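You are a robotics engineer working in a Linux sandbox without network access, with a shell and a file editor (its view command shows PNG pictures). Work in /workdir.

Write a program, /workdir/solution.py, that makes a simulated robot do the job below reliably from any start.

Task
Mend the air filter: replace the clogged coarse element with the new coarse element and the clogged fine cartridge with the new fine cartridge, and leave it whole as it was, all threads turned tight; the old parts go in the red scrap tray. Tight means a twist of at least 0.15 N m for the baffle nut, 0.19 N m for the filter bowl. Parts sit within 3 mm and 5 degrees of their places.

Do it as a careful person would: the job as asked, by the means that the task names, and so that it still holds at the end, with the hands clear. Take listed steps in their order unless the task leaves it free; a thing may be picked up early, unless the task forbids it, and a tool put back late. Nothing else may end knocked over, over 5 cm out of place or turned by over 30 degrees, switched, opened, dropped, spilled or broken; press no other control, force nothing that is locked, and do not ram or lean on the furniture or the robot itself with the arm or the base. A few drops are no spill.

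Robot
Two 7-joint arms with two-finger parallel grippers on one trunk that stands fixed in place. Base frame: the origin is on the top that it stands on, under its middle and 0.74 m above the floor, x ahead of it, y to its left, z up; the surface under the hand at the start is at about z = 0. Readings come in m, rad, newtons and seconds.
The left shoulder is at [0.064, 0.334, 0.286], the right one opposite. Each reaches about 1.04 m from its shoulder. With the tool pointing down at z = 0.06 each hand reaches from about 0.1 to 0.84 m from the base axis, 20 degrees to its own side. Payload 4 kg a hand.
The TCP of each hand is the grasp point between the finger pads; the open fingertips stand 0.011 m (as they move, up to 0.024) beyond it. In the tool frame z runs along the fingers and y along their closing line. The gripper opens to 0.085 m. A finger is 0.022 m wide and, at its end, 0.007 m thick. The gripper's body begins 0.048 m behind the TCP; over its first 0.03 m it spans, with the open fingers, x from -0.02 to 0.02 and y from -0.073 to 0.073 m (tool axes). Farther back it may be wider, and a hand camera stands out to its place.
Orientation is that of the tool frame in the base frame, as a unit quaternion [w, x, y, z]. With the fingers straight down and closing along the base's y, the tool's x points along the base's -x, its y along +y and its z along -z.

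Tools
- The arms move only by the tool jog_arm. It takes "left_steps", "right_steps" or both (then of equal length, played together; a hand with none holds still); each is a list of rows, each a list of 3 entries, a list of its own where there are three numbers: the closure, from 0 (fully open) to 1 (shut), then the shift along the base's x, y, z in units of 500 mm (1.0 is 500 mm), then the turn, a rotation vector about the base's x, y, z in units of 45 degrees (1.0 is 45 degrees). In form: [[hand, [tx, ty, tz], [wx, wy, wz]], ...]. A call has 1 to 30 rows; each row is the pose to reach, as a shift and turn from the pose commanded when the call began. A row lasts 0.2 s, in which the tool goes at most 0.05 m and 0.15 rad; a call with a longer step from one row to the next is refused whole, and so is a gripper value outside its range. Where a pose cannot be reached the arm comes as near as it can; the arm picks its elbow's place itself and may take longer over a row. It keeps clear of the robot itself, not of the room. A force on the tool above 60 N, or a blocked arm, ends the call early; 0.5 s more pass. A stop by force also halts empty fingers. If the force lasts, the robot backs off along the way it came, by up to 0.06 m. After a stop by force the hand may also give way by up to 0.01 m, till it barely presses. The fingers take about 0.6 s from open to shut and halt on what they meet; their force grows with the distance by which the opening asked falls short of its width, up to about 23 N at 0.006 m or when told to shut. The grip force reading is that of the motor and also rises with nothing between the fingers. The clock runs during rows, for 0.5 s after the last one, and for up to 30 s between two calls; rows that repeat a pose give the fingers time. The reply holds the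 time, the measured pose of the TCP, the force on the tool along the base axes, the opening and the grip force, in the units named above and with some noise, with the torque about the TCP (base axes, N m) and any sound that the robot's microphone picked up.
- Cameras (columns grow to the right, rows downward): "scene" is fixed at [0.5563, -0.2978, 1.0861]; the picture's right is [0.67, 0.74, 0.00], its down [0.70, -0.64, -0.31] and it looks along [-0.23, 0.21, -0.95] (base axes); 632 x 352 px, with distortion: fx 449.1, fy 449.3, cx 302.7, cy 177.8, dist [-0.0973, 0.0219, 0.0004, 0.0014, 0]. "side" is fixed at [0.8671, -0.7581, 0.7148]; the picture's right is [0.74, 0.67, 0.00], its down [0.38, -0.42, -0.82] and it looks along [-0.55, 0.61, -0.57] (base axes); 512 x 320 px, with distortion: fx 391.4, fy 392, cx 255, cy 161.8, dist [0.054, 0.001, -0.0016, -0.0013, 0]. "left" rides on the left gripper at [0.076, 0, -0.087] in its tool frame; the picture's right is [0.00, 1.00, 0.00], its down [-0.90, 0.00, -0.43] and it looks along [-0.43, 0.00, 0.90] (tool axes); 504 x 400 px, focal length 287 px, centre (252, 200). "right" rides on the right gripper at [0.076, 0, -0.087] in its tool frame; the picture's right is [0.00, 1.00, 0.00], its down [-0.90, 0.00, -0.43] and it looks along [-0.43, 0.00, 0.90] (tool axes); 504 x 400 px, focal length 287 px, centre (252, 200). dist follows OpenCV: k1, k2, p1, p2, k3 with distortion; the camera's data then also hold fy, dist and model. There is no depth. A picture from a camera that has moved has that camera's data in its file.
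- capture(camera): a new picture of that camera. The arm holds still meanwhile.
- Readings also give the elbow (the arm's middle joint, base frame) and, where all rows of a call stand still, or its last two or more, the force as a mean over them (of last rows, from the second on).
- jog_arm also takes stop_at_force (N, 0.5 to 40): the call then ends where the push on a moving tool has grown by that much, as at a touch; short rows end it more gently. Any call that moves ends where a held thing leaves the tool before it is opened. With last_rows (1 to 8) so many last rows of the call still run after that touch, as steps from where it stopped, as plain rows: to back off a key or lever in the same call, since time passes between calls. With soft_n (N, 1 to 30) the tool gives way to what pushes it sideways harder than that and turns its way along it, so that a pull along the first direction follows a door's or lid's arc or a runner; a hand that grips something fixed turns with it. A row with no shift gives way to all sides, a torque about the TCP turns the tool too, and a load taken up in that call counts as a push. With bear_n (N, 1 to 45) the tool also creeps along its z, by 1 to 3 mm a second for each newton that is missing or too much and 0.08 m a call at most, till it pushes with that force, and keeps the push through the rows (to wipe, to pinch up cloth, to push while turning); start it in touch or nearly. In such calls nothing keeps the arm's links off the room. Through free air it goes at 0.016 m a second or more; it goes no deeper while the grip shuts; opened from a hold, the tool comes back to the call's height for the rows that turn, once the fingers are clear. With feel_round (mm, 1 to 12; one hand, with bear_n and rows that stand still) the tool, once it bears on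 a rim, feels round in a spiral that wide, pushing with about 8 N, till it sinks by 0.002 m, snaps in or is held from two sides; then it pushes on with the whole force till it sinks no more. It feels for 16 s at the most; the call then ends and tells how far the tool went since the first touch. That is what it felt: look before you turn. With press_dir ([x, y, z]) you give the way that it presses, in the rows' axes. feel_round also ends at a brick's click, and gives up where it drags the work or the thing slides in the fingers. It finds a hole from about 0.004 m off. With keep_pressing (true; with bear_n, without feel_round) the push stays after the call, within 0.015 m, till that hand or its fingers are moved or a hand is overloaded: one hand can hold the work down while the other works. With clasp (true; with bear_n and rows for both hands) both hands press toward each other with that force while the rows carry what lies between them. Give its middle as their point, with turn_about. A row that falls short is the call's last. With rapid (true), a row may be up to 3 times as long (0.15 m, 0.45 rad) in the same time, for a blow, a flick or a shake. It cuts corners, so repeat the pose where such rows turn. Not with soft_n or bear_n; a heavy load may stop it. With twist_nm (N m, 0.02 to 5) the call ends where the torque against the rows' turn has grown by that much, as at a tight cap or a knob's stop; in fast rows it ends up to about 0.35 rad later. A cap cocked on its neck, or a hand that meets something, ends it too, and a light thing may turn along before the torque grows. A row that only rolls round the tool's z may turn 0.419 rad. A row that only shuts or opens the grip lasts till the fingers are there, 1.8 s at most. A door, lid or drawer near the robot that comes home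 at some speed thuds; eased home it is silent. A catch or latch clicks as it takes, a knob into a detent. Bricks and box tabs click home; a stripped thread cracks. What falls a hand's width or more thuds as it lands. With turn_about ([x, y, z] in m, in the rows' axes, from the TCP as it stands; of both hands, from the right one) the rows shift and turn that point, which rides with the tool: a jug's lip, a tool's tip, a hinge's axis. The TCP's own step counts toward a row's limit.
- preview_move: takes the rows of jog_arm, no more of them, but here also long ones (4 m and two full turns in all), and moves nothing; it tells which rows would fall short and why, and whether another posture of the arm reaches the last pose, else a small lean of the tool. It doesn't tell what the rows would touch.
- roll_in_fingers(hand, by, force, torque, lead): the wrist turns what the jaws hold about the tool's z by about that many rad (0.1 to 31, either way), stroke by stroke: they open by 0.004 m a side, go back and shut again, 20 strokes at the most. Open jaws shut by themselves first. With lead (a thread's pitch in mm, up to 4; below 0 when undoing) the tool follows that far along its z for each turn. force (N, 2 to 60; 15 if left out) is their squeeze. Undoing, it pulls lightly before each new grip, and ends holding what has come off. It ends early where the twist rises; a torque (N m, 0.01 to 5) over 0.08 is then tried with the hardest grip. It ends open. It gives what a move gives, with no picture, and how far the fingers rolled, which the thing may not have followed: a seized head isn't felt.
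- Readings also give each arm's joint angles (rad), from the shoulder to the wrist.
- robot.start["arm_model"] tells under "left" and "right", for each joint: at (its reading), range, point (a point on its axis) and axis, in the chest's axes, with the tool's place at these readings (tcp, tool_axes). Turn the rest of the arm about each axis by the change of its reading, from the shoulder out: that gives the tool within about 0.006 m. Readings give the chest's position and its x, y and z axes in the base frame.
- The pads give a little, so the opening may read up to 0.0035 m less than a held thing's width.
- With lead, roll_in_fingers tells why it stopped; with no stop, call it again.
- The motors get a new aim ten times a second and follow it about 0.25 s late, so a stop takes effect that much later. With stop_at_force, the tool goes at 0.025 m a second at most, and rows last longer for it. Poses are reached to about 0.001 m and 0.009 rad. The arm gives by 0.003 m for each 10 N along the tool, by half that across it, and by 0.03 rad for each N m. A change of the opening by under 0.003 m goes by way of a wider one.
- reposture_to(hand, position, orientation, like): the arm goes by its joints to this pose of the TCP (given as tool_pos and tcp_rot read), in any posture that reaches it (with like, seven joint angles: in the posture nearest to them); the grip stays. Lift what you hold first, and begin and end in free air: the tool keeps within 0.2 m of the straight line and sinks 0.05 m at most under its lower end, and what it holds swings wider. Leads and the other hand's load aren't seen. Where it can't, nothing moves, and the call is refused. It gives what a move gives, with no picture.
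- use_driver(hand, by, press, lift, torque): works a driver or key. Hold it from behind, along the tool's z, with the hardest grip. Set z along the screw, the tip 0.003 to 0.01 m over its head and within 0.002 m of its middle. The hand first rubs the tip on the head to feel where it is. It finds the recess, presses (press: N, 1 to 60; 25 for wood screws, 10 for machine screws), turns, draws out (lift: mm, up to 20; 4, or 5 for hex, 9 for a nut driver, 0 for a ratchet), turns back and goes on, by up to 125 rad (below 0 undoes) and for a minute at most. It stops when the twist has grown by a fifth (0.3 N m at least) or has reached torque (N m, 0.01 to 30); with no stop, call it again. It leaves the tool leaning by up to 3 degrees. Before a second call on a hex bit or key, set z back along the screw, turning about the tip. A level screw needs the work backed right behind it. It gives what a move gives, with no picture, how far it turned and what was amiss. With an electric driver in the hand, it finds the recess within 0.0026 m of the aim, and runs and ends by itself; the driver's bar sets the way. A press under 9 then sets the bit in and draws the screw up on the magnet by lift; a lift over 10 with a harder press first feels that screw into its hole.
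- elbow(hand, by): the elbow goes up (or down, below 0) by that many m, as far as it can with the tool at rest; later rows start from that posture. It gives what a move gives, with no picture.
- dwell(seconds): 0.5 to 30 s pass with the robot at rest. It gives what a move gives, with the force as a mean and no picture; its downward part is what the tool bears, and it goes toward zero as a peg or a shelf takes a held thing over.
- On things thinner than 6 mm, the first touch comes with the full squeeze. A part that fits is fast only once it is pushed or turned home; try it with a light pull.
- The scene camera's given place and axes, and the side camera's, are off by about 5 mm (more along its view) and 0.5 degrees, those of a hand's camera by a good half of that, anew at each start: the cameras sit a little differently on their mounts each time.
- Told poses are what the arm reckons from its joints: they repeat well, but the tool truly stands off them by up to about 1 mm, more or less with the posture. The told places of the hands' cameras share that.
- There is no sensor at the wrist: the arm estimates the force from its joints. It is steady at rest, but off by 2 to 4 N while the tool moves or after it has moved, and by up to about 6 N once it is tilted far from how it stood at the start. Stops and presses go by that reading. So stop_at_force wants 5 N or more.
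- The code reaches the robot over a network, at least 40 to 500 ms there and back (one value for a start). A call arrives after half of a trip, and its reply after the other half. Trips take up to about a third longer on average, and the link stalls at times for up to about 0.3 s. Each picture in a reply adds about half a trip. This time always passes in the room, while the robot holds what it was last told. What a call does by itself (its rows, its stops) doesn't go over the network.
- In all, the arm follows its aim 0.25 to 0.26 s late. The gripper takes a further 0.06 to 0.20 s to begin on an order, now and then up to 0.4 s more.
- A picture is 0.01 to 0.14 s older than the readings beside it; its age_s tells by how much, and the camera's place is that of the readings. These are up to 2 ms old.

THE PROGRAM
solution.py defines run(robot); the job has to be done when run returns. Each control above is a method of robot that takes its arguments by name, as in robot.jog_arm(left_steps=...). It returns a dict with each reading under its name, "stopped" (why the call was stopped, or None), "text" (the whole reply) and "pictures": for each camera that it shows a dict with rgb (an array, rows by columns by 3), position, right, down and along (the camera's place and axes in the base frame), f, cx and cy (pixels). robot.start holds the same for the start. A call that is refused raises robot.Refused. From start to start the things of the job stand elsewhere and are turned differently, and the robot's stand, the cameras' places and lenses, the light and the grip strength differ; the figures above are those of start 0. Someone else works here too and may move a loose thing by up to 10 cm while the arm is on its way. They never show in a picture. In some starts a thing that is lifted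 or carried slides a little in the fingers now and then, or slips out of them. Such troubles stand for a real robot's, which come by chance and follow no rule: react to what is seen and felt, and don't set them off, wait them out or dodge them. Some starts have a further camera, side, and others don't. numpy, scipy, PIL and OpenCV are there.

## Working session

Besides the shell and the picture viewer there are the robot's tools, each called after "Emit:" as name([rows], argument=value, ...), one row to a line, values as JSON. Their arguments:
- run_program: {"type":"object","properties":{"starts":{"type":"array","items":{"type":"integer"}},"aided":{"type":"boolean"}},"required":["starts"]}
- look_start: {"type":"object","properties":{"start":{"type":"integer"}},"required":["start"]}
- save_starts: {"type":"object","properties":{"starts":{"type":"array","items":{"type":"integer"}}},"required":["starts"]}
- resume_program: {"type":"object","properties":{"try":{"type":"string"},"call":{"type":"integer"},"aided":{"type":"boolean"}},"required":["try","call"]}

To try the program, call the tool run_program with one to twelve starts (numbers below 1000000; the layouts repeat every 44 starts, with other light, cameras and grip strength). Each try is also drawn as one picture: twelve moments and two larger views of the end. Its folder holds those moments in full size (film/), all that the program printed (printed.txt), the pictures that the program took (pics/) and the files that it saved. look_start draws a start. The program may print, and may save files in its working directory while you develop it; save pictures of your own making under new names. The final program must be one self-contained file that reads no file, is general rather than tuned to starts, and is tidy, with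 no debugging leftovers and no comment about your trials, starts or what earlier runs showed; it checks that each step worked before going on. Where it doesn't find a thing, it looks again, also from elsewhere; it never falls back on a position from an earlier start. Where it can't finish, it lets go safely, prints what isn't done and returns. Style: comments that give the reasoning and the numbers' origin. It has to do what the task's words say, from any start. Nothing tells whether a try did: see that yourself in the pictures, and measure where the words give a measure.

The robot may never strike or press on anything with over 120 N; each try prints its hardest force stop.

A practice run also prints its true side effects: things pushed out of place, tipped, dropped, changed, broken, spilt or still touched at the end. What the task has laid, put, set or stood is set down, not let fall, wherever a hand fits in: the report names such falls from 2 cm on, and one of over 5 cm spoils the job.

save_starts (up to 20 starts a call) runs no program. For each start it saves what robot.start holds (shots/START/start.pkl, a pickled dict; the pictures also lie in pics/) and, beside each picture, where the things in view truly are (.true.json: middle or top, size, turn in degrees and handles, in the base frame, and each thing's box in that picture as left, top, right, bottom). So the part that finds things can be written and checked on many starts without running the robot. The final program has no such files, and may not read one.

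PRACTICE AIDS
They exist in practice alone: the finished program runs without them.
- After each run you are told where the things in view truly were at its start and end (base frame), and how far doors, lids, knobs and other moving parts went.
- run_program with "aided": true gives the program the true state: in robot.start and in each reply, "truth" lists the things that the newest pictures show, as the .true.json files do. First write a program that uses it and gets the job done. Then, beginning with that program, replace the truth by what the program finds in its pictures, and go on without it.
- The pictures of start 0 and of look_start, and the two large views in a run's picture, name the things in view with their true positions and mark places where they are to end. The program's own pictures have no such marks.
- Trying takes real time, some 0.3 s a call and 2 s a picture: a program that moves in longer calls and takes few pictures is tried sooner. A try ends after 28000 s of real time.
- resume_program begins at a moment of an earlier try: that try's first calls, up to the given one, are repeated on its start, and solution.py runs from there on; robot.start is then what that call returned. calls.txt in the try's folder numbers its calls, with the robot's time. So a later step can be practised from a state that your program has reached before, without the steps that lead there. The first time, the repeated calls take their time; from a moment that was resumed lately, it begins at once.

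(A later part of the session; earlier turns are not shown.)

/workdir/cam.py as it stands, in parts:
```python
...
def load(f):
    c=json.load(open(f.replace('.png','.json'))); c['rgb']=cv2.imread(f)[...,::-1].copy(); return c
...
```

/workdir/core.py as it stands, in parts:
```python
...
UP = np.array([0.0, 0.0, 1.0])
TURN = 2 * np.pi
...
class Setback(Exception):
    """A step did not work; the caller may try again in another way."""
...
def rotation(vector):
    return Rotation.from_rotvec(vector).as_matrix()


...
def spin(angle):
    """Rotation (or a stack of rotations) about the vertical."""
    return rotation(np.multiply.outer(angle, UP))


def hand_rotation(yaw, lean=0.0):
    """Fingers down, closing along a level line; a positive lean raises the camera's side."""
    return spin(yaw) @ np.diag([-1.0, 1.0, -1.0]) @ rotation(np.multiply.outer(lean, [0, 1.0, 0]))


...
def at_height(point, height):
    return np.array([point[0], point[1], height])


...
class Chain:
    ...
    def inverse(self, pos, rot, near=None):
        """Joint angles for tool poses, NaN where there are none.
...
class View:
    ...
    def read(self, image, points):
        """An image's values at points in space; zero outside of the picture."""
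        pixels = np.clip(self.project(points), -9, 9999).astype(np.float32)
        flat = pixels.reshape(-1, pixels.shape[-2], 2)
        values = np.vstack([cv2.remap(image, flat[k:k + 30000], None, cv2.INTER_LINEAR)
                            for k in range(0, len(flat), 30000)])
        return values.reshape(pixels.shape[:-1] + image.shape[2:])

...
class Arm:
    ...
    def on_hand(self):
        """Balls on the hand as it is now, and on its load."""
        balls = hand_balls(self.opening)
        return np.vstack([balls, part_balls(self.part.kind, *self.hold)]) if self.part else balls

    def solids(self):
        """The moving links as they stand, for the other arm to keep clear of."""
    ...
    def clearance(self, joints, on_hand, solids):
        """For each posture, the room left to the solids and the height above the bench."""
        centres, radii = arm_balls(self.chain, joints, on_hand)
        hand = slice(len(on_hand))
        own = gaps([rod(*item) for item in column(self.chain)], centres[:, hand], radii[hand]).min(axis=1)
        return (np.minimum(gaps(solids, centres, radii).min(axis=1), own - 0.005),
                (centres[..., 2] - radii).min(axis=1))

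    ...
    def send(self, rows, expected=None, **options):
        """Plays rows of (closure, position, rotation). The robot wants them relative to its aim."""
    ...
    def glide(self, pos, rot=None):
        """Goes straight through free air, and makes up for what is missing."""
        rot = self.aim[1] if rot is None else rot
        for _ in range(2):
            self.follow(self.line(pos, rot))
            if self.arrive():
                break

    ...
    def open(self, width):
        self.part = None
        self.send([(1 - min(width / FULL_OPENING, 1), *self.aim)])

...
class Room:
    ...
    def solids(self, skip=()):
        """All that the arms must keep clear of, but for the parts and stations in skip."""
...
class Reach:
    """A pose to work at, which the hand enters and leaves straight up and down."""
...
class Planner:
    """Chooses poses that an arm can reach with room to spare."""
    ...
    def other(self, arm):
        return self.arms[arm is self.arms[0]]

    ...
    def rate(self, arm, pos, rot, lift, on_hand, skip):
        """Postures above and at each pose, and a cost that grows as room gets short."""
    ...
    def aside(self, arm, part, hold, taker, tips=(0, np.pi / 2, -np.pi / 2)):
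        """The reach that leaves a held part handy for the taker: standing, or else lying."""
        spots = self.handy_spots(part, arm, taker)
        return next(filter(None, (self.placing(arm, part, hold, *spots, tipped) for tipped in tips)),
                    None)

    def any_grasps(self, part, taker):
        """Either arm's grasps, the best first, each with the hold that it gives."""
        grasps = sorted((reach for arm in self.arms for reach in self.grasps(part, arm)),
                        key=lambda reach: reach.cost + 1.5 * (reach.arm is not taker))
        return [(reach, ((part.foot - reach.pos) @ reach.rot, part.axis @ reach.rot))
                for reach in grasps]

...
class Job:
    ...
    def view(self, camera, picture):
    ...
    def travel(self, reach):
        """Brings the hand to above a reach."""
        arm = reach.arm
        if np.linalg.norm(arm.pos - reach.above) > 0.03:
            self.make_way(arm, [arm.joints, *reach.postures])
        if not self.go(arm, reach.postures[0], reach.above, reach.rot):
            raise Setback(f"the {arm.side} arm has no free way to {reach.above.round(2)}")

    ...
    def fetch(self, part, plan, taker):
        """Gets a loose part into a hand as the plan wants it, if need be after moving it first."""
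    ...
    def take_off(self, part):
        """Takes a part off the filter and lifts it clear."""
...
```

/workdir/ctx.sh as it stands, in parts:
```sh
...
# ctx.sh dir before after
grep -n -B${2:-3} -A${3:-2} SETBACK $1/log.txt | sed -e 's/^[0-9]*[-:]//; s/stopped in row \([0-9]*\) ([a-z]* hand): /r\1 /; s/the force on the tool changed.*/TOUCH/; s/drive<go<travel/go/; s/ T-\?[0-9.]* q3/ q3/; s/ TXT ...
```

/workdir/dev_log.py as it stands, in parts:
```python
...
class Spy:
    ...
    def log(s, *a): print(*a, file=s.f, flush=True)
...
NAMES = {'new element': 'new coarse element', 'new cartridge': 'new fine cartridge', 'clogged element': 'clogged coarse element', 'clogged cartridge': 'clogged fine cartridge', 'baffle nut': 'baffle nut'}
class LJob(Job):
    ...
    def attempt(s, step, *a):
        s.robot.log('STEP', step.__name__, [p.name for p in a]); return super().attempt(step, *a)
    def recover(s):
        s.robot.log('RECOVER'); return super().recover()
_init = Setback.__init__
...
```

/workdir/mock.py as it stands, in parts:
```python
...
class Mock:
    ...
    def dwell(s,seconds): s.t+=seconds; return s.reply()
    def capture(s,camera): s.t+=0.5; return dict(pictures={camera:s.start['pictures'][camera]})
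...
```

```bash
cd /workdir && cat mock.py cam.py; python3 -c "
import json,glob
print(json.dumps(json.load(open(glob.glob('shots/1/pics/*scene.true.json')[0])))[:2500])"
```

```text
import sys,time,traceback,os
os.environ['OMP_NUM_THREADS']='1';os.environ['OPENBLAS_NUM_THREADS']='1'
import numpy as np, cam, core
from core import *
class Refused(Exception): pass
class Mock:
    Refused=Refused
    def __init__(s,i):
        s.start=cam.start(i); s.i=i; s.T=cam.truth(i); s.o,s.u,s.v=cam.frame(i)
        s.ch={h:Chain(s.start,h) for h in('left','right')}
        s.q={h:np.array(s.start[h+'_joint angles']) for h in s.ch}
        s.aim={h:[x[0] for x in s.ch[h].forward(s.q[h])[:2]] for h in s.ch}
        s.op={h:0.085 for h in s.ch}; s.held={h:None for h in s.ch}; s.t=0; s.n=0; s.log=[]; s.maxq3=0; s.repost=0
        C,F=s.o-0.052*s.u,s.o+0.052*s.u
        def P(kind,xy,st,on): return dict(kind=kind,foot=at_height(xy,kind.seat if on else 0),st=st,on=on,rise=0.)
        s.P={"coarse filter's bowl":P(BOWL,C,C,1),"fine filter's bowl":P(BOWL,F,F,1),'baffle nut':P(NUT,C,C,1),'clogged element':P(ELEMENT,C,C,1),'clogged cartridge':P(CARTRIDGE,F,F,1),
             'new element':P(ELEMENT,s.T['new coarse element']['centre'],C,0),'new cartridge':P(CARTRIDGE,s.T['new fine cartridge']['centre'],F,0)}
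        s.tray=np.r_[s.T['red scrap tray']['centre'][:2],np.arctan2(s.u[1],s.u[0])] if 'red scrap tray' in s.T else np.r_[(s.o+0.26*s.u)[:2],np.arctan2(s.u[1],s.u[0])]
    def reply(s,stopped=None):
        r=dict(stopped=stopped,text='',t=s.t); s.n+=1
        for h in s.ch:
            p,R=(x[0] for x in s.ch[h].forward(s.q[h])[:2])
            r[h+'_tool_pos']=p.tolist(); r[h+'_tcp_rot']=np.roll(Rotation.from_matrix(R).as_quat(),1).tolist(); r[h+'_joint angles']=s.q[h].tolist(); r[h+'_opening']=s.op[h]
        return r
    def ik(s,h,pos,rot):
        q=s.q[h].copy(); ch=s.ch[h]
        for _ in range(30):
            t,R,pts,ax=(x[0] for x in ch.forward(q))
            e=np.r_[pos-t,rotation_vector(rot@R.T)]
            if np.abs(e).max()<2e-5: break
            J=np.hstack([np.cross(ax,t-pts),ax]).T
            d=J.T@np.linalg.solve(J@J.T+1e-5*np.eye(6),e); q+=d/max(1,np.abs(d).max()/0.1)
            q=np.clip(q,ch.low,ch.high)
        s.q[h]=q; s.maxq3=max(s.maxq3,abs(q[2]))
    def pose(s,h): return [x[0] for x in s.ch[h].forward(s.q[h])[:2]]
    def grip(s,h,c):
        want=0.085*(1-c); p,R=s.pose(h)
        if s.held[h]:
            if want>s.held[h][0]['kind'].width: s.held[h]=None
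            else: return
        for n,P in s.P.items():
            k=P['kind']; tip=p+0.017*R[:,2]
            if np.linalg.norm((tip-P['foot'])[:2])<0.014 and 0<tip[2]-P['foot'][2]<k.height and want<k.width<s.op[h]+0.001:
                s.held[h]=(P,(P['foot']-p)@R); s.op[h]=k.width; return
        s.op[h]=want
    def support(s,P):
        f=P['foot']
        if np.linalg.norm((f-P['st'])[:2])<0.01: return P['kind'].seat+P['kind'].travel
        return 0.004 if (np.abs(((f-at_height(s.tray,0))@spin(s.tray[2]))[:2])<TRAY[:2]).all() else 0
    def jog_arm(s,left_steps=None,right_steps=None,stop_at_force=None,twist_nm=None,bear_n=None,feel_round=None):
        h='left' if left_steps else 'right'; rows=left_steps or right_steps
        if not 1<=len(rows)<=30: raise Refused('rows %d'%len(rows))
        p0,R0=s.aim[h]; lp,lR=p0,R0; tg=[]
        for c,t,w in rows:
            p,R=p0+0.5*np.array(t),rotation(np.array(w)*np.pi/4)@R0; rv=rotation_vector(R@lR.T)
            roll=np.linalg.norm(np.cross(rv,R[:,2]))<0.01
            if np.linalg.norm(p-lp)>0.05 or np.linalg.norm(rv)>(0.419 if roll else 0.15) or not 0<=c<=1: raise Refused('step too long %.3f %.3f'%(np.linalg.norm(p-lp),np.linalg.norm(rv)))
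            tg.append((c,p,R)); lp,lR=p,R
        s.t+=0.8
        for c,p,R in tg:
            cp,cR=s.pose(h); s.t+=max(0.2,np.linalg.norm(p-cp)/0.025 if stop_at_force else 0); stop=None; o=s.op[h]
            H=s.held[h]
            if H:
                P=H[0]; k=P['kind']; turn=rotation_vector(R@cR.T)[2]; foot=p+R@H[1]
                if k.pitch and np.linalg.norm((foot-P['st'])[:2])<0.01 and not P['on'] and P['foot'][2]<k.seat+k.travel+0.0005 and turn<-0.01: P['on']=1; P['rise']=k.travel
                if k.pitch and P['on']:
                    P['rise']+=turn*k.pitch/TURN
                    if P['rise']<0:
                        P['rise']=0
                        if twist_nm: stop='the torque grew by the amount asked'
                    if P['rise']>k.travel: P['on']=0
                    p=at_height(p,k.seat+P['rise']-(R@H[1])[2])
                else:
                    P['foot']=foot; z=s.support(P)
                    if foot[2]<z:
                        p=p+(z-foot[2])*UP
                        if stop_at_force: stop='the force on the tool changed by as much as was asked'
                P['foot']=p+R@H[1]
            s.ik(h,p,R); s.grip(h,c); s.t+=abs(s.op[h]-o)*12
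            s.log.append((h,s.q['left'].copy(),s.q['right'].copy()))
            if stop: s.aim[h]=s.pose(h); return s.reply(stop)
        s.aim[h]=[p,R] if np.linalg.norm(s.pose(h)[0]-tg[-1][1])<0.0001 else list(tg[-1][1:])
        return s.reply()
    def reposture_to(s,hand,position,orientation,like):
        s.q[hand]=np.array(like); s.aim[hand]=s.pose(hand); s.t+=5; s.repost+=1
        if s.held[hand]: p,R=s.aim[hand]; s.held[hand][0]['foot']=p+R@s.held[hand][1]
        return s.reply()
    def roll_in_fingers(s,hand,by,force,torque):
        s.grip(hand,1); P=s.held[hand][0]; P['rise']-=by*P['kind'].pitch/TURN; s.t+=16; s.grip(hand,0.3); t=P['rise']<=0; P['rise']=max(P['rise'],0); s.aim[hand]=s.pose(hand)
        return s.reply('the twist at the wrist rose to the torque asked for' if t else None)
    def dwell(s,seconds): s.t+=seconds; return s.reply()
    def capture(s,camera): s.t+=0.5; return dict(pictures={camera:s.start['pictures'][camera]})
Room.note_clutter=lambda *a: None
class MJob(Job):
    live=False
    def view(s,c,p):
        if not s.live: s.V=getattr(s,'V',{}); s.V[c]=super().view(c,p)
        return s.V[c]
    def prepare(s):
        s.survey(); s.live=True; m=s.robot; r=s.room
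        s.seen=(r.tray is not None,r.new_element.place,r.new_cartridge.place,r.leaflet is not None,len(r.bins),r.extent.round(2).tolist())
        s.perr=np.r_[1000*(r.plate[:2]-m.o[:2]),np.degrees((r.plate[2]-np.arctan2(m.u[1],m.u[0])+np.pi)%TURN-np.pi)].round()
        r.set_plate(np.r_[m.o[:2],np.arctan2(m.u[1],m.u[0])])
        s.choose_arms(); s.approach(s.at_filter(r.coarse_bowl,1)); s.spot_tray(0)
        for p in (r.new_element,r.new_cartridge): s.spot_part(p,0)
    def spot_tray(s,v):
        if not s.live: return super().spot_tray(v)
        s.room.tray=s.robot.tray.copy(); return True
    def look_around(s,reach): return None
    def check_tray(s,v): pass
    def spot_part(s,part,v,near=None,needed=0.62):
        if not s.live: return super().spot_part(part,v,near,needed)
        part.foot=s.robot.P[part.name]['foot'].copy(); part.axis=UP; part.place="tray" if s.room.in_tray(part.middle) else "bench"; return True
    def attempt(s,step,*a):
        t=s.robot.t; c=time.process_time(); ok=super().attempt(step,*a); s.times=getattr(s,'times',[])+[(round(s.robot.t-t),round(time.process_time()-c))]; return ok
if __name__=='__main__':
    for i in eval(sys.argv[1]):
        m=Mock(i); j=MJob(m); c=time.process_time()
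        try: j.run()
        except Exception: traceback.print_exc()
        print('==',i,'t %.0f calls %d cpu %.0f q3 %.2f rep %d'%(m.t,m.n,time.process_time()-c,m.maxq3,m.repost),[x.arm and x.arm.side for x in (j.room.coarse,j.room.fine)],getattr(j,'perr',0),getattr(j,'seen',0),getattr(j,'times',0) if len(sys.argv)>2 else '',flush=True)
import numpy as np,cv2,json,pickle,glob
def project(c,P):
    P=np.asarray(P,float); d=P-np.asarray(c['position'])
    z=d@np.asarray(c['along']); x=d@np.asarray(c['right'])/z; y=d@np.asarray(c['down'])/z
    if 'dist' in c:
        k1,k2,p1,p2,k3=c['dist']; r2=x*x+y*y; g=1+k1*r2+k2*r2*r2+k3*r2**3
        x,y=x*g+2*p1*x*y+p2*(r2+2*x*x),y*g+p1*(r2+2*y*y)+2*p2*x*y
    return np.stack([c['f']*x+c['cx'],c.get('fy',c['f'])*y+c['cy']],-1)
def load(f):
    c=json.load(open(f.replace('.png','.json'))); c['rgb']=cv2.imread(f)[...,::-1].copy(); return c
def truth(i):
    th={}
    for f in glob.glob(f'shots/{i}/pics/*.true.json'):
        for t in json.load(open(f))['things']:
            if 'centre' in t: th[t['name']]=t
            elif 'top' in t and t['name'] not in th: th[t['name']]=dict(t,centre=t['top'])
    return th
def frame(i):
    t=truth(i)['clogged fine cartridge']; a=np.radians(t['yaw']); u=np.array([np.cos(a),np.sin(a),0]); v=np.array([-u[1],u[0],0])
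    o=np.array(t['centre'])-0.052*u; o[2]=0
    return o,u,v
def start(i): return pickle.load(open(f'shots/{i}/start.pkl','rb'))
{"time_s": 0.0, "things": [{"name": "new coarse element", "centre": [0.09, 0.148, 0.017], "size": [0.026, 0.026, 0.034], "yaw": -34.0, "tilt": 0, "foot_top_z": [0.0, 0.034], "box": [266, 222, 274, 231]}, {"name": "new fine cartridge", "centre": [0.107, 0.258, 0.028], "size": [0.028, 0.028, 0.055], "yaw": 112.0, "tilt": 0, "foot_top_z": [0.0, 0.055], "box": [233, 233, 245, 243]}, {"name": "baffle nut", "centre": [0.2, -0.018, 0.102], "size": [0.031, 0.031, 0.013], "yaw": -90.0, "tilt": 0, "foot_top_z": [0.096, 0.109], "box": [290, 165, 299, 174]}, {"name": "filter bowl", "centre": [0.2, -0.018, 0.109], "size": [0.052, 0.051, 0.094], "yaw": -90.0, "tilt": 0, "foot_top_z": [0.062, 0.156], "box": [287, 159, 302, 180]}, {"name": "filter bowl", "centre": [0.2, -0.122, 0.109], "size": [0.052, 0.051, 0.094], "yaw": -90.0, "tilt": 0, "foot_top_z": [0.062, 0.156], "box": [312, 144, 329, 165]}, {"name": "clogged coarse element", "centre": [0.2, -0.018, 0.079], "size": [0.026, 0.026, 0.034], "yaw": -90.0, "tilt": 0, "foot_top_z": [0.062, 0.096]}, {"name": "clogged fine cartridge", "centre": [0.2, -0.122, 0.09], "size": [0.028, 0.028, 0.055], "yaw": -90.0, "tilt": 0, "foot_top_z": [0.062, 0.117], "box": [316, 149, 325, 162]}, {"name": "red scrap tray", "top": [0.205, -0.33, 0.004], "size": [0.16, 0.12], "yaw": -90.0}, {"name": "filter leaflet", "centre": [0.488, -0.097, 0.133], "size": [0.42, 0.193, 0.265], "yaw": -87.0, "tilt": 0, "foot_top_z": [0.0, 0.265], "box": [208, 35, 332, 155]}, {"name": "red scrap tray", "centre": [0.205, -0.33, 0.018], "size": [0.17, 0.13, 0.035], "yaw": -90.0, "tilt": 0, "foot_top_z": [0.0, 0.035], "box": [337, 110, 392, 160]}]}
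```

```bash
cd /workdir && for s in 39 19; do echo == $s; grep -B9 -A1 SETBACK runs/022_start$s/log.txt | sed -e 's/stopped in row \([0-9]*\) ([a-z]* hand): /r\1 /; s/the force on the tool changed.*/TOUCH/; s/drive<go<travel/go/; s/ T-\?[0-9.]* q3/ q3/; s/ TXT.*//' | cut -c1-150 | head -48; done
```

```text
== 39
 88  264.6 open<approach<fetch<fit r p(0.2004 0.0817 0.1658) y-2.36 tl0.006 o0.0544 F(0 -0 1) q3 0.01 q7 -0.45 n1
 89  266.3 go<approach r p(0.0400 0.1413 0.1347) y-2.55 tl0.006 o0.0544 F(1 -1 1) q3 0.03 q7 -1.00 n5
 90  266.3 look<look_around<fetch<fit capture {'camera': 'right'}
   SPOT baffle nut True [0.0406 0.1368 0.0065] [0. 0. 1.] err [ 0.6 -3.2 -0.5]
   SPOT new cartridge True [0.0443 0.2427 0.0275] [0. 0. 1.] err [ 1.3 -2.3 -0.5]
   SPOT baffle nut True [0.0406 0.1368 0.0065] [0. 0. 1.] err [ 0.6 -3.2 -0.5]
 91  267.6 go<approach r p(0.0407 0.1361 0.1349) y-2.74 tl0.003 o0.0544 F(0 -1 -1) q3 0.07 q7 -1.16 n2
 92  272.6 probe<descend<grasp<fetch r p(0.0411 0.1366 0.0260) y-2.74 tl0.002 o0.0544 F(0 0 2) q3 0.06 q7 -1.15 n3
 93  274.0 shut<grasp<fetch<fit r p(0.0411 0.1366 0.0260) y-2.74 tl0.002 o0.0000 F(0 1 2) q3 0.06 q7 -1.15 n1
SETBACK the fingers shut to 0.000 m, not on the baffle nut
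RECOVER
--
193  552.3 go<approach l p(0.3406 -0.0591 0.1347) y1.31 tl0.004 o0.0504 F(-0 0 -1) q3 -0.43 q7 0.62 n17
194  552.3 look<look_around<fetch<scrap capture {'camera': 'left'}
   SPOT coarse filter's bowl True [0.3594 0.0553 0.047 ] [0. 0. 1.] err None
   SPOT clogged element False False False err False
   SPOT clogged cartridge False False False err False
   SPOT clogged cartridge False False False err False
195  552.3 look<tour<seek<fetch capture {'camera': 'scene'}
196  552.3 look<tour<seek<fetch capture {'camera': 'side'}
   SPOT clogged cartridge True [0.7062 0.4361 0.0275] [0. 0. 1.] err [366.2 495.1  -0.5]
SETBACK no hand can get at the clogged cartridge
RECOVER
197  558.3 probe<recover<recover l p(0.3407 -0.0590 0.2098) y1.31 tl0.002 o0.0504 F(0 -0 -2) q3 -0.47 q7 0.67 n2
SETBACK no hand can get at the clogged cartridge
RECOVER
SETBACK no hand can get at the clogged cartridge
RECOVER
SETBACK no hand can get at the clogged cartridge
RECOVER
SETBACK no hand can get at the clogged cartridge
STEP withdraw []
== 19
175  543.5 open<approach<take_off<scrap l p(0.0401 -0.1399 0.1192) y2.36 tl0.000 o0.0460 F(2 -2 -2) q3 -0.06 q7 -0.86 n1
176  547.2 go<approach l p(0.2001 -0.2222 0.1576) y2.55 tl0.004 o0.0455 F(0 -1 0) q3 0.02 q7 -0.72 n14
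177  550.1 probe<descend<take_off<scrap l p(0.1999 -0.2223 0.1055) y2.55 tl0.004 o0.0455 F(3 0 0) q3 0.02 q7 -0.72 n2
178  552.0 shut<take_off<scrap l p(0.1999 -0.2223 0.1056) y2.55 tl0.004 o0.0275 F(2 1 1) q3 0.02 q7 -0.72 n1
179  554.9 probe<take_off<scrap l p(0.1999 -0.2222 0.1581) y2.55 tl0.003 o0.0275 F(-1 0 -1) q3 0.01 q7 -0.72 n2
180  557.5 drive<go<make_way<travel r p(-0.3450 -0.4388 0.4401) y-1.34 tl0.006 o0.0853 F(2 0 -1) q3 0.31 q7 -1.52 n7
181  560.6 go<set_down l p(0.1703 -0.3766 0.1028) y3.14 tl0.008 o0.0275 F(1 0 0) q3 0.13 q7 -1.39 n9
182  560.6 look<look_around<set_down<scrap capture {'camera': 'left'}
   SPOT clogged element True [ 0.2048 -0.3696  0.017 ] [-0.03  1.    0.  ] err [-2.2 -2.6  0. ]
SETBACK there is no place for the clogged cartridge
RECOVER
183  564.9 probe<recover<recover l p(0.1703 -0.3747 0.1622) y3.14 tl0.009 o0.0275 F(2 0 -2) q3 0.20 q7 -1.41 n3
184  570.7 go<set_down l p(0.3202 0.1205 0.0791) y-2.75 tl0.010 o0.0275 F(1 -1 -0) q3 0.20 q7 -0.86 n19
SETBACK the left hand fell short of [0.32  0.12  0.109]
RECOVER
--
201  613.7 look<look_around<fetch<scrap capture {'camera': 'right'}
   SPOT coarse filter's bowl False False False err False
   SPOT clogged cartridge True [0.3171 0.1173 0.0275] [0. 0. 1.] err [-1.9 -1.7 -0.5]
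   SPOT new cartridge False False False err False
   SPOT clogged cartridge True [0.3171 0.1173 0.0275] [0. 0. 1.] err [-1.9 -1.7 -0.5]
202  618.4 go<approach r:repo p(0.3176 0.1176 0.1352) y-3.14 tl0.003 o0.0500 F(-0 2 -1) q3 -0.00 q7 -1.05
203  619.4 glide<go r p(0.3168 0.1167 0.1351) y-3.14 tl0.003 o0.0505 F(0 2 -1) q3 -0.00 q7 -1.05 n1
204  623.8 probe<descend<grasp<fetch r p(0.3165 0.1167 0.0437) y-3.14 tl0.002 o0.0500 F(-0 1 0) q3 -0.00 q7 -1.05 n3
205  625.4 shut<grasp<fetch<scrap r p(0.3165 0.1168 0.0436) y3.14 tl0.000 o0.0000 F(0 1 -0) q3 -0.00 q7 -1.05 n1
SETBACK the fingers shut to 0.000 m, not on the clogged cartridge
RECOVER
```

```bash
cd /workdir && ls runs/022_start39/pics | grep png | tail -12; ls runs/022_start6/pics | grep png | tr '\n' ' '; grep -B7 -A1 SETBACK runs/022_start6/log.txt | cut -c1-130 | head -40; cat mos.py
```

```text
098_right.png
102_right.png
119_right.png
128_right.png
130_right.png
138_right.png
147_right.png
212_right.png
224_right.png
235_left.png
236_scene.png
237_side.png
000_left.png 000_right.png 000_scene.png 000_side.png 008_scene.png 009_side.png 010_right.png 036_right.png 077_right.png 091_right.png 097_right.png 102_right.png 120_right.png 121_scene.png 122_side.png 124_right.png 125_scene.png 126_side.png 129_right.png 130_scene.png 131_side.png 133_right.png 134_scene.png 135_side.png 137_right.png 138_scene.png 139_side.png 143_left.png 144_scene.png 145_side.png 148_right.png 149_scene.png 150_side.png 154_right.png 155_scene.png 156_side.png 160_left.png 161_scene.png 162_side.png 167_right.png 168_scene.png 169_side.png 171_right.png 237_right.png 249_right.png 251_right.png 258_right.png 262_right.png 278_right.png 279_scene.png 280_side.png 282_right.png 283_scene.png 284_side.png 286_right.png 287_scene.png 288_side.png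 290_right.png 291_scene.png 292_side.png 294_right.png 295_scene.png 296_side.png 298_left.png 299_scene.png 300_side.png 304_right.png 305_scene.png 306_side.png 311_right.png 312_scene.png 313_side.png 315_right.png 316_scene.png 317_side.png 319_right.png 320_scene.png 321_side.png 325_left.png 326_scene.png 327_side.png 332_right.png 333_scene.png 334_side.png 339_left.png 340_scene.png 341_side.png 343_left.png 344_scene.png 345_side.png 348_right.png 349_scene.png 350_side.png 352_right.png 353_scene.png 354_side.png 356_left.png 357_scene.png 358_side.png 361_right.png 391_right.png 133  328.0 look<tour<seek<fetch capture {'camera': 'side'}
   SPOT baffle nut False False False err False
134  330.1 drive<go<make_way<travel l:repo p(0.4297 0.1768 0.3307) y-1.44 tl0.002 o0.0851 F(1 -1 -2) T-0.08 q3 -0.70 q7 -2.29
135  334.5 drive<go<make_way<travel l:repo p(0.0596 0.7494 0.3396) y0.03 tl0.004 o0.0851 F(1 -0 -1) T0.06 q3 0.07 q7 -1.58
136  335.4 glide<drive<go<make_way l p(0.0600 0.7501 0.3401) y0.03 tl0.006 o0.0851 F(1 -1 -1) T-0.04 q3 0.07 q7 -1.59 n1
137  338.6 drive<go<travel<tour r p(0.4303 -0.1780 0.3011) y-1.71 tl0.004 o0.0552 F(-0 -2 -1) T-0.08 q3 0.11 q7 1.08 n9
138  338.6 look<tour<seek<fetch capture {'camera': 'right'}
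SETBACK the baffle nut is nowhere to be seen
RECOVER
--
312  739.9 drive<go<travel<tour r p(0.4292 -0.1760 0.3004) y-1.69 tl0.011 o0.0731 F(-1 -1 -2) T-0.07 q3 -0.16 q7 1.00 n9
313  739.9 look<tour<seek<fetch capture {'camera': 'right'}
314  739.9 look<tour<seek<fetch capture {'camera': 'scene'}
315  739.9 look<tour<seek<fetch capture {'camera': 'side'}
   SPOT fine filter's bowl False False False err False
316  746.1 drive<go<travel<tour cpu2 l p(0.4295 0.1770 0.3001) y-1.44 tl0.002 o0.0851 F(-0 -1 -1) T0.16 q3 -0.12 q7 -2.13 n12
317  746.1 look<tour<seek<fetch capture {'camera': 'left'}
SETBACK the fine filter's bowl is nowhere to be seen
RECOVER
import cv2,sys,numpy as np
# usage: mos.py out cols scale files...
out,cols,sc=sys.argv[1],int(sys.argv[2]),float(sys.argv[3])
ims=[]
for f in sys.argv[4:]:
    im=cv2.resize(cv2.imread(f),None,fx=sc,fy=sc,interpolation=cv2.INTER_CUBIC if sc>1 else cv2.INTER_AREA)
    cv2.putText(im,f.replace('runs/','').replace('/pics',''),(3,12),0,0.4,(0,255,255),1)
    ims.append(im)
h=max(i.shape[0] for i in ims); w=max(i.shape[1] for i in ims)
rows=(len(ims)+cols-1)//cols
M=np.zeros((rows*h,cols*w,3),np.uint8)
for k,i in enumerate(ims): M[k//cols*h:k//cols*h+i.shape[0],k%cols*w:k%cols*w+i.shape[1]]=i
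cv2.imwrite(out,M)
```

```bash
cd /workdir && python3 mos.py v/m.png 2 1.2 runs/022_start39/pics/235_left.png runs/022_start6/pics/120_right.png runs/022_start6/pics/278_right.png runs/022_start19/pics/$(ls runs/022_start19/pics | grep png | grep left | sed -n '$p'); grep -n "SPOT\|STEP" runs/022_start6/log.txt | awk '/STEP/ || /True/ {print} /False/ {c++; if (c%6==1) print}' | cut -c1-130 | sed -n 8,50p
```

```text
68:STEP scrap ['clogged element']
82:   SPOT clogged element True [ 0.1458 -0.1651  0.021 ] [0. 0. 1.] err [-2.2 -1.1  0. ]
83:STEP fit ['new element']
88:   SPOT new element True [0.1929 0.3568 0.017 ] [0. 0. 1.] err [-3.1 -1.2  0. ]
89:   SPOT new cartridge True [0.1571 0.2303 0.014 ] [0.38 0.93 0.  ] err [ -8.9 -15.7 -14. ]
90:   SPOT new element True [0.1929 0.3568 0.017 ] [0. 0. 1.] err [-3.1 -1.2  0. ]
104:STEP fit ['baffle nut']
108:   SPOT baffle nut False False False err False
133:   SPOT baffle nut False False False err False
170:   SPOT baffle nut True [ 0.3376 -0.2191  0.0065] [0. 0. 1.] err [-2.4  0.9 -0.5]
173:   SPOT baffle nut True [ 0.3388 -0.2186  0.0065] [0. 0. 1.] err [-1.2  1.4 -0.5]
175:   SPOT baffle nut True [ 0.3388 -0.2186  0.0065] [0. 0. 1.] err [-1.2  1.4 -0.5]
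218:STEP remove ["fine filter's bowl"]
240:STEP scrap ['clogged cartridge']
248:   SPOT clogged element False False False err False
260:STEP fit ['new cartridge']
266:   SPOT new cartridge True [0.1636 0.2448 0.0275] [0. 0. 1.] err [-2.4 -1.2 -0.5]
267:   SPOT new cartridge True [0.1636 0.2448 0.0275] [0. 0. 1.] err [-2.4 -1.2 -0.5]
279:STEP fit ["fine filter's bowl"]
285:   SPOT clogged element True [ 0.1963 -0.036   0.022 ] [0. 0. 1.] err [ 48.3 128.    1. ]
286:   SPOT clogged cartridge True [ 0.1802 -0.1562  0.0315] [0. 0. 1.] err [ 1.2  1.8 -0.5]
287:   SPOT fine filter's bowl False False False err False
315:   SPOT fine filter's bowl False False False err False
322:   SPOT fine filter's bowl True [ 0.3362 -0.217   0.047 ] [0. 0. 1.] err None
343:   SPOT fine filter's bowl False False False err False
382:   SPOT fine filter's bowl False False False err False
389:   SPOT fine filter's bowl True [ 0.3289 -0.229   0.047 ] [0. 0. 1.] err None
395:   SPOT fine filter's bowl True [ 0.3307 -0.2195  0.047 ] [0. 0. 1.] err None
421:STEP fit ["coarse filter's bowl"]
425:   SPOT coarse filter's bowl True [-0.0234  0.159   0.047 ] [0. 0. 1.] err None
426:   SPOT coarse filter's bowl True [-0.0234  0.159   0.047 ] [0. 0. 1.] err None
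455:STEP withdraw []
```

View /workdir/v/m.png

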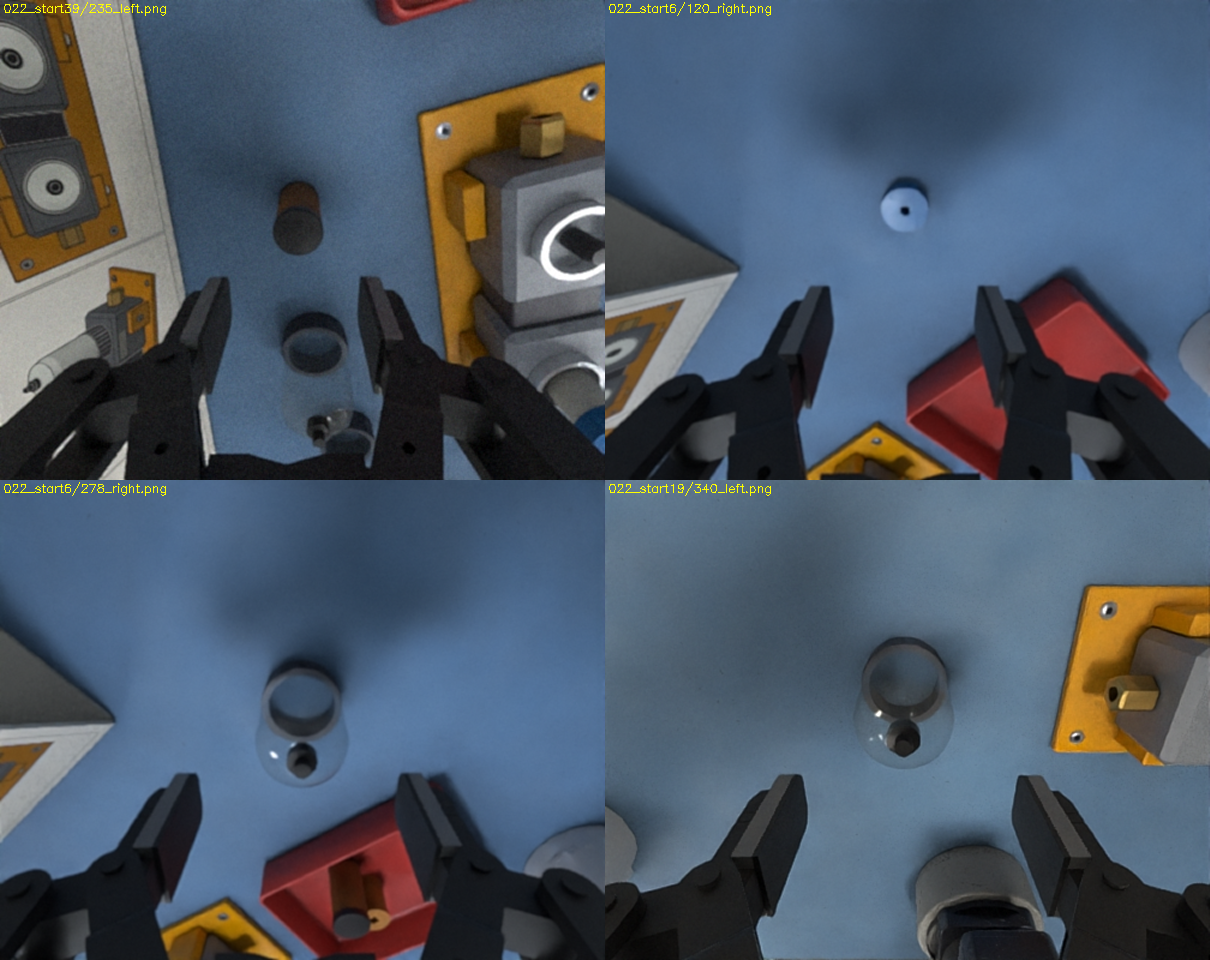

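```bash
cd /workdir && ls runs/022_start6/pics | grep -c true; ls runs/022_start6; cat runs/022_start6/pics/120_right.json | head -c 600; cat > dev_collect.py <<'EOF'


# ---- DEV collect
import json as _json
class CJob(LJob):
    def look(s, camera):
        r = s.robot.capture(camera=camera); p = r['pictures'][camera]; s.k = getattr(s, 'k', 0) + 1
        meta = {k: (np.asarray(v).tolist() if not isinstance(v, str) else v) for k, v in p.items() if k != 'rgb'}
        s.data.append(dict(k=s.k, camera=camera, meta=meta, truth=r.get('truth'), held=[a.part and a.part.name for a in s.arms],
            readings={k: np.asarray(v).tolist() for k, v in s.arms[0].readings.items() if k.split('_')[0] in ('left', 'right')}))
        s.last = r.get('truth') or []
        return s.view(camera, p)
    def toss(s, arm):
        part = arm.part; rng = s.rng
        reach = s.planner.aside(arm, part, arm.hold, arm); s.travel(reach)
        pos = at_height(reach.pos, 0.14); arm.glide(pos)
        d = spin(rng.uniform(0, TURN))[:, 0] * 0.02; rot = arm.aim[1]; lean = rng.uniform(-0.12, 0.12)
        arm.part = None
        rows = [(1.0 if k < 1 else 0.3, pos + k * d * 0.5, rot @ rotation([0, lean * min(k, 3), 0])) for k in range(4)]
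        arm.send(rows); s.robot.dwell(seconds=3); arm.glide(at_height(arm.pos, 0.22), rot)
        part.place = 'lost'; part.foot = at_height(pos, 0)
        for c in [arm.side] + s.fixed: s.look(c); s.sync()
    def sync(s):
        for t in s.last:
            if 'centre' not in t: continue
            c = np.array(t['centre'])
            if t['name'] == 'filter bowl':
                if c[2] > 0.1: continue
                loose = [p for p in (s.room.coarse_bowl, s.room.fine_bowl) if p.place in ('lost', 'bench')]
                ps = sorted(loose, key=lambda p: np.linalg.norm((p.foot - c)[:2]))[:1]
            else: ps = [p for p in s.room.parts if NAMES.get(p.name) == t['name'] and p.place in ('lost', 'bench')]
            for p in ps: p.axis = UP; p.foot = at_height(c, 0); p.place = 'bench'
    def shoot(s, part, z, spread, lean):
        rng = s.rng
        for arm in sorted(s.arms, key=lambda a: np.linalg.norm(a.pos - part.foot)):
            rot = hand_rotation(rng.uniform(0, TURN, 40), rng.uniform(-lean, lean, 40))
            pos = at_height(part.foot, z) + rng.uniform(-spread, spread, (40, 3)) * [1, 1, 0]
            post, cost = s.planner.rate(arm, pos, rot, 0.0, arm.on_hand(), ())
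            ok = np.flatnonzero(cost < 1.5)
            if len(ok):
                k = ok[0]
                try: s.travel(Reach(arm, pos[k], rot[k], 0.0, arm.opening, post[k], 0))
                except Setback: continue
                s.look(arm.side); s.sync(); return
    def run(s):
        s.data = []; s.rng = np.random.default_rng(int(abs(s.arms[0].pos[0]) * 1e6)); r = s.room
        try:
            s.attempt(s.prepare); s.attempt(s.remove, r.coarse_bowl)
            for p in (r.nut, r.old_element, r.fine_bowl, r.old_cartridge, r.new_element, r.new_cartridge):
                for _ in range(2):
                    try:
                        if p.place == 'filter': s.toss(s.take_off(p))
                        elif p.name.startswith('new') and p.place == 'bench': s.toss(s.fetch(p, s.planner.any_first, r.coarse.arm))
                        break
                    except Setback:
                        try: s.recover()
                        except Setback: pass
            for p in r.parts:
                if p.place == 'bench':
                    s.shoot(p, 0.14, 0.01, 0.1); s.shoot(p, 0.16, 0.06, 0.6)
            for p in r.parts[::2]:
                if p.place == 'bench':
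                    s.shoot(p, 0.3, 0.1, 0.0)
                    for c in s.fixed: s.look(c)
        finally:
            _json.dump(s.data, open('data.json', 'w'))
Planner.any_first = lambda s, part, taker: (s.any_grasps(part, taker)[0][0], True)
def run(robot):
    spy = Spy(robot)
    def init(self, *a): _init(self, *a); spy.log('SETBACK', *a)
    Setback.__init__ = init
    CJob(spy).run(); print('t', round(spy.t), 'calls', spy.n)
EOF
cat build.sh; cat dev_log.py dev_collect.py > /tmp/d.py; ./build.sh /tmp/d.py; python3 -c "import solution"
```

```text
0
calls.txt
film
film.png
log.txt
pics
printed.txt
solution.py
{"position": [0.3942, -0.274, 0.2216], "right": [-0.7051, -0.7091, -0.0016], "down": [-0.6399, 0.6353, 0.4325], "along": [-0.3056, 0.306, -0.9017], "f": 287.3, "cx": 252.0, "cy": 200.0, "age_s": 0.024}#!/bin/bash
# build.sh [devfile]
cd /workdir; cat src/a_head.py src/b_vision.py src/c_motion.py src/d_room.py src/e_job.py > core.py; cp core.py solution.py
for f in "$@"; do cat $f >> solution.py; done
python -c "import ast;ast.parse(open('solution.py').read())"; wc -l solution.py
1926 solution.py
```

Emit:
run_program(starts=[6,39], aided=true)

```text
start 6: the program ran to its end; ended at 500 s after 205 calls; force stops 0; side effects: fl fine old was dropped, not set down; picture: runs/023_start6/film.png
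truly, at the start (base frame, m): new coarse element middle [0.196, 0.358, 0.017], turned 126.0 degrees; new fine cartridge middle [0.166, 0.246, 0.028], turned 106.0 degrees; baffle nut middle [0.15, 0.132, 0.102], turned -90.0 degrees; filter bowl middle [0.15, 0.132, 0.109], turned -90.0 degrees; filter bowl middle [0.15, 0.028, 0.109], turned -90.0 degrees; clogged coarse element middle [0.15, 0.132, 0.079], turned -90.0 degrees; clogged fine cartridge middle [0.15, 0.028, 0.09], turned -90.0 degrees; red scrap tray top [0.155, -0.18, 0.004], turned -90.0 degrees; filter leaflet middle [0.456, 0.124, 0.133], turned -82.0 degrees; parts bin middle [0.55, 0.54, 0.063], turned -87.0 degrees
truly, at the end (base frame, m): new coarse element middle [0.274, -0.099, 0.017], turned 97.0 degrees; new fine cartridge middle [0.446, -0.294, 0.014], turned 52.0 degrees; baffle nut middle [0.342, -0.195, 0.007], turned -101.0 degrees; filter bowl middle [-0.02, 0.16, 0.047], turned -32.0 degrees; filter bowl middle [0.359, -0.321, 0.047], turned -139.0 degrees; clogged coarse element middle [0.271, 0.021, 0.017], turned -126.0 degrees; clogged fine cartridge middle [0.456, -0.215, 0.014], turned -125.0 degrees; red scrap tray top [0.155, -0.18, 0.004], turned -90.0 degrees
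t 499 calls 205

start 39: the program ran to its end; ended at 547 s after 232 calls; force stops 0; side effects: fl coarse old was dropped, not set down; fl fine old was dropped, not set down; picture: runs/023_start39/film.png
truly, at the start (base frame, m): new coarse element middle [0.35, 0.18, 0.017], turned -154.0 degrees; new fine cartridge middle [0.043, 0.245, 0.028], turned 68.0 degrees; baffle nut middle [0.2, 0.082, 0.102], turned -90.0 degrees; filter bowl middle [0.2, 0.082, 0.109], turned -90.0 degrees; filter bowl middle [0.2, -0.022, 0.109], turned -90.0 degrees; clogged coarse element middle [0.2, 0.082, 0.079], turned -90.0 degrees; clogged fine cartridge middle [0.2, -0.022, 0.09], turned -90.0 degrees; red scrap tray top [0.205, -0.23, 0.004], turned -90.0 degrees; filter leaflet middle [0.537, -0.04, 0.133], turned -104.0 degrees; red scrap tray middle [0.205, -0.23, 0.018], turned -90.0 degrees; parts bin middle [0.6, 0.49, 0.063], turned -87.0 degrees
truly, at the end (base frame, m): new coarse element middle [0.377, 0.158, 0.017], turned -160.0 degrees; new fine cartridge middle [0.043, 0.245, 0.028], turned 68.0 degrees; baffle nut middle [0.043, 0.149, 0.007], turned -71.0 degrees; filter bowl middle [0.36, 0.06, 0.047], turned -55.0 degrees; filter bowl middle [0.339, -0.06, 0.047], turned -77.0 degrees; clogged coarse element middle [0.209, 0.293, 0.017], turned -115.0 degrees; clogged fine cartridge middle [0.382, -0.355, 0.014], turned -142.0 degrees; red scrap tray top [0.205, -0.23, 0.004], turned -90.0 degrees; red scrap tray middle [0.205, -0.23, 0.018], turned -90.0 degrees
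t 546 calls 232
```

```bash
cd /workdir && python3 - <<'EOF'
s=open('dev_collect.py').read()
s=s.replace("lean = rng.uniform(-0.12, 0.12)\n        arm.part = None\n","""lean = rng.uniform(-0.12, 0.12)
        big = rng.choice([-1, 1]) * rng.uniform(0.3, 0.8); tilted = rot @ rotation([0, big, 0])
        q = arm.chain.inverse(pos, tilted, arm.joints)
        if np.isfinite(q).all() and arm.clearance(q, arm.on_hand(), s.planner.solids(arm) + s.planner.other(arm).solids())[0][0] > 0.02:
            arm.glide(pos, tilted)
        back, rot = rot, arm.aim[1]; lean *= 0.3
        arm.part = None
""").replace("arm.glide(at_height(arm.pos, 0.22), rot)","arm.glide(at_height(pos, 0.2), back)")
open('dev_collect.py','w').write(s)
EOF
cat dev_log.py dev_collect.py > /tmp/d.py; ./build.sh /tmp/d.py; ls runs/023_start6 runs/023_start6/pics | head -20; grep SETBACK runs/023*/log.txt
```

```text
1931 solution.py
runs/023_start6:
calls.txt
data.json
film
film.png
log.txt
pics
printed.txt
solution.py

runs/023_start6/pics:
000_left.json
000_left.png
000_right.json
000_right.png
000_scene.json
000_scene.png
000_side.json
000_side.png
008_scene.json
runs/023_start39/log.txt:SETBACK the new cartridge is nowhere to be seen
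runs/023_start6/log.txt:SETBACK stopped in row 6 (right hand): the arm was blocked (forearm on something outside); the commanded pose is now the measured one
```

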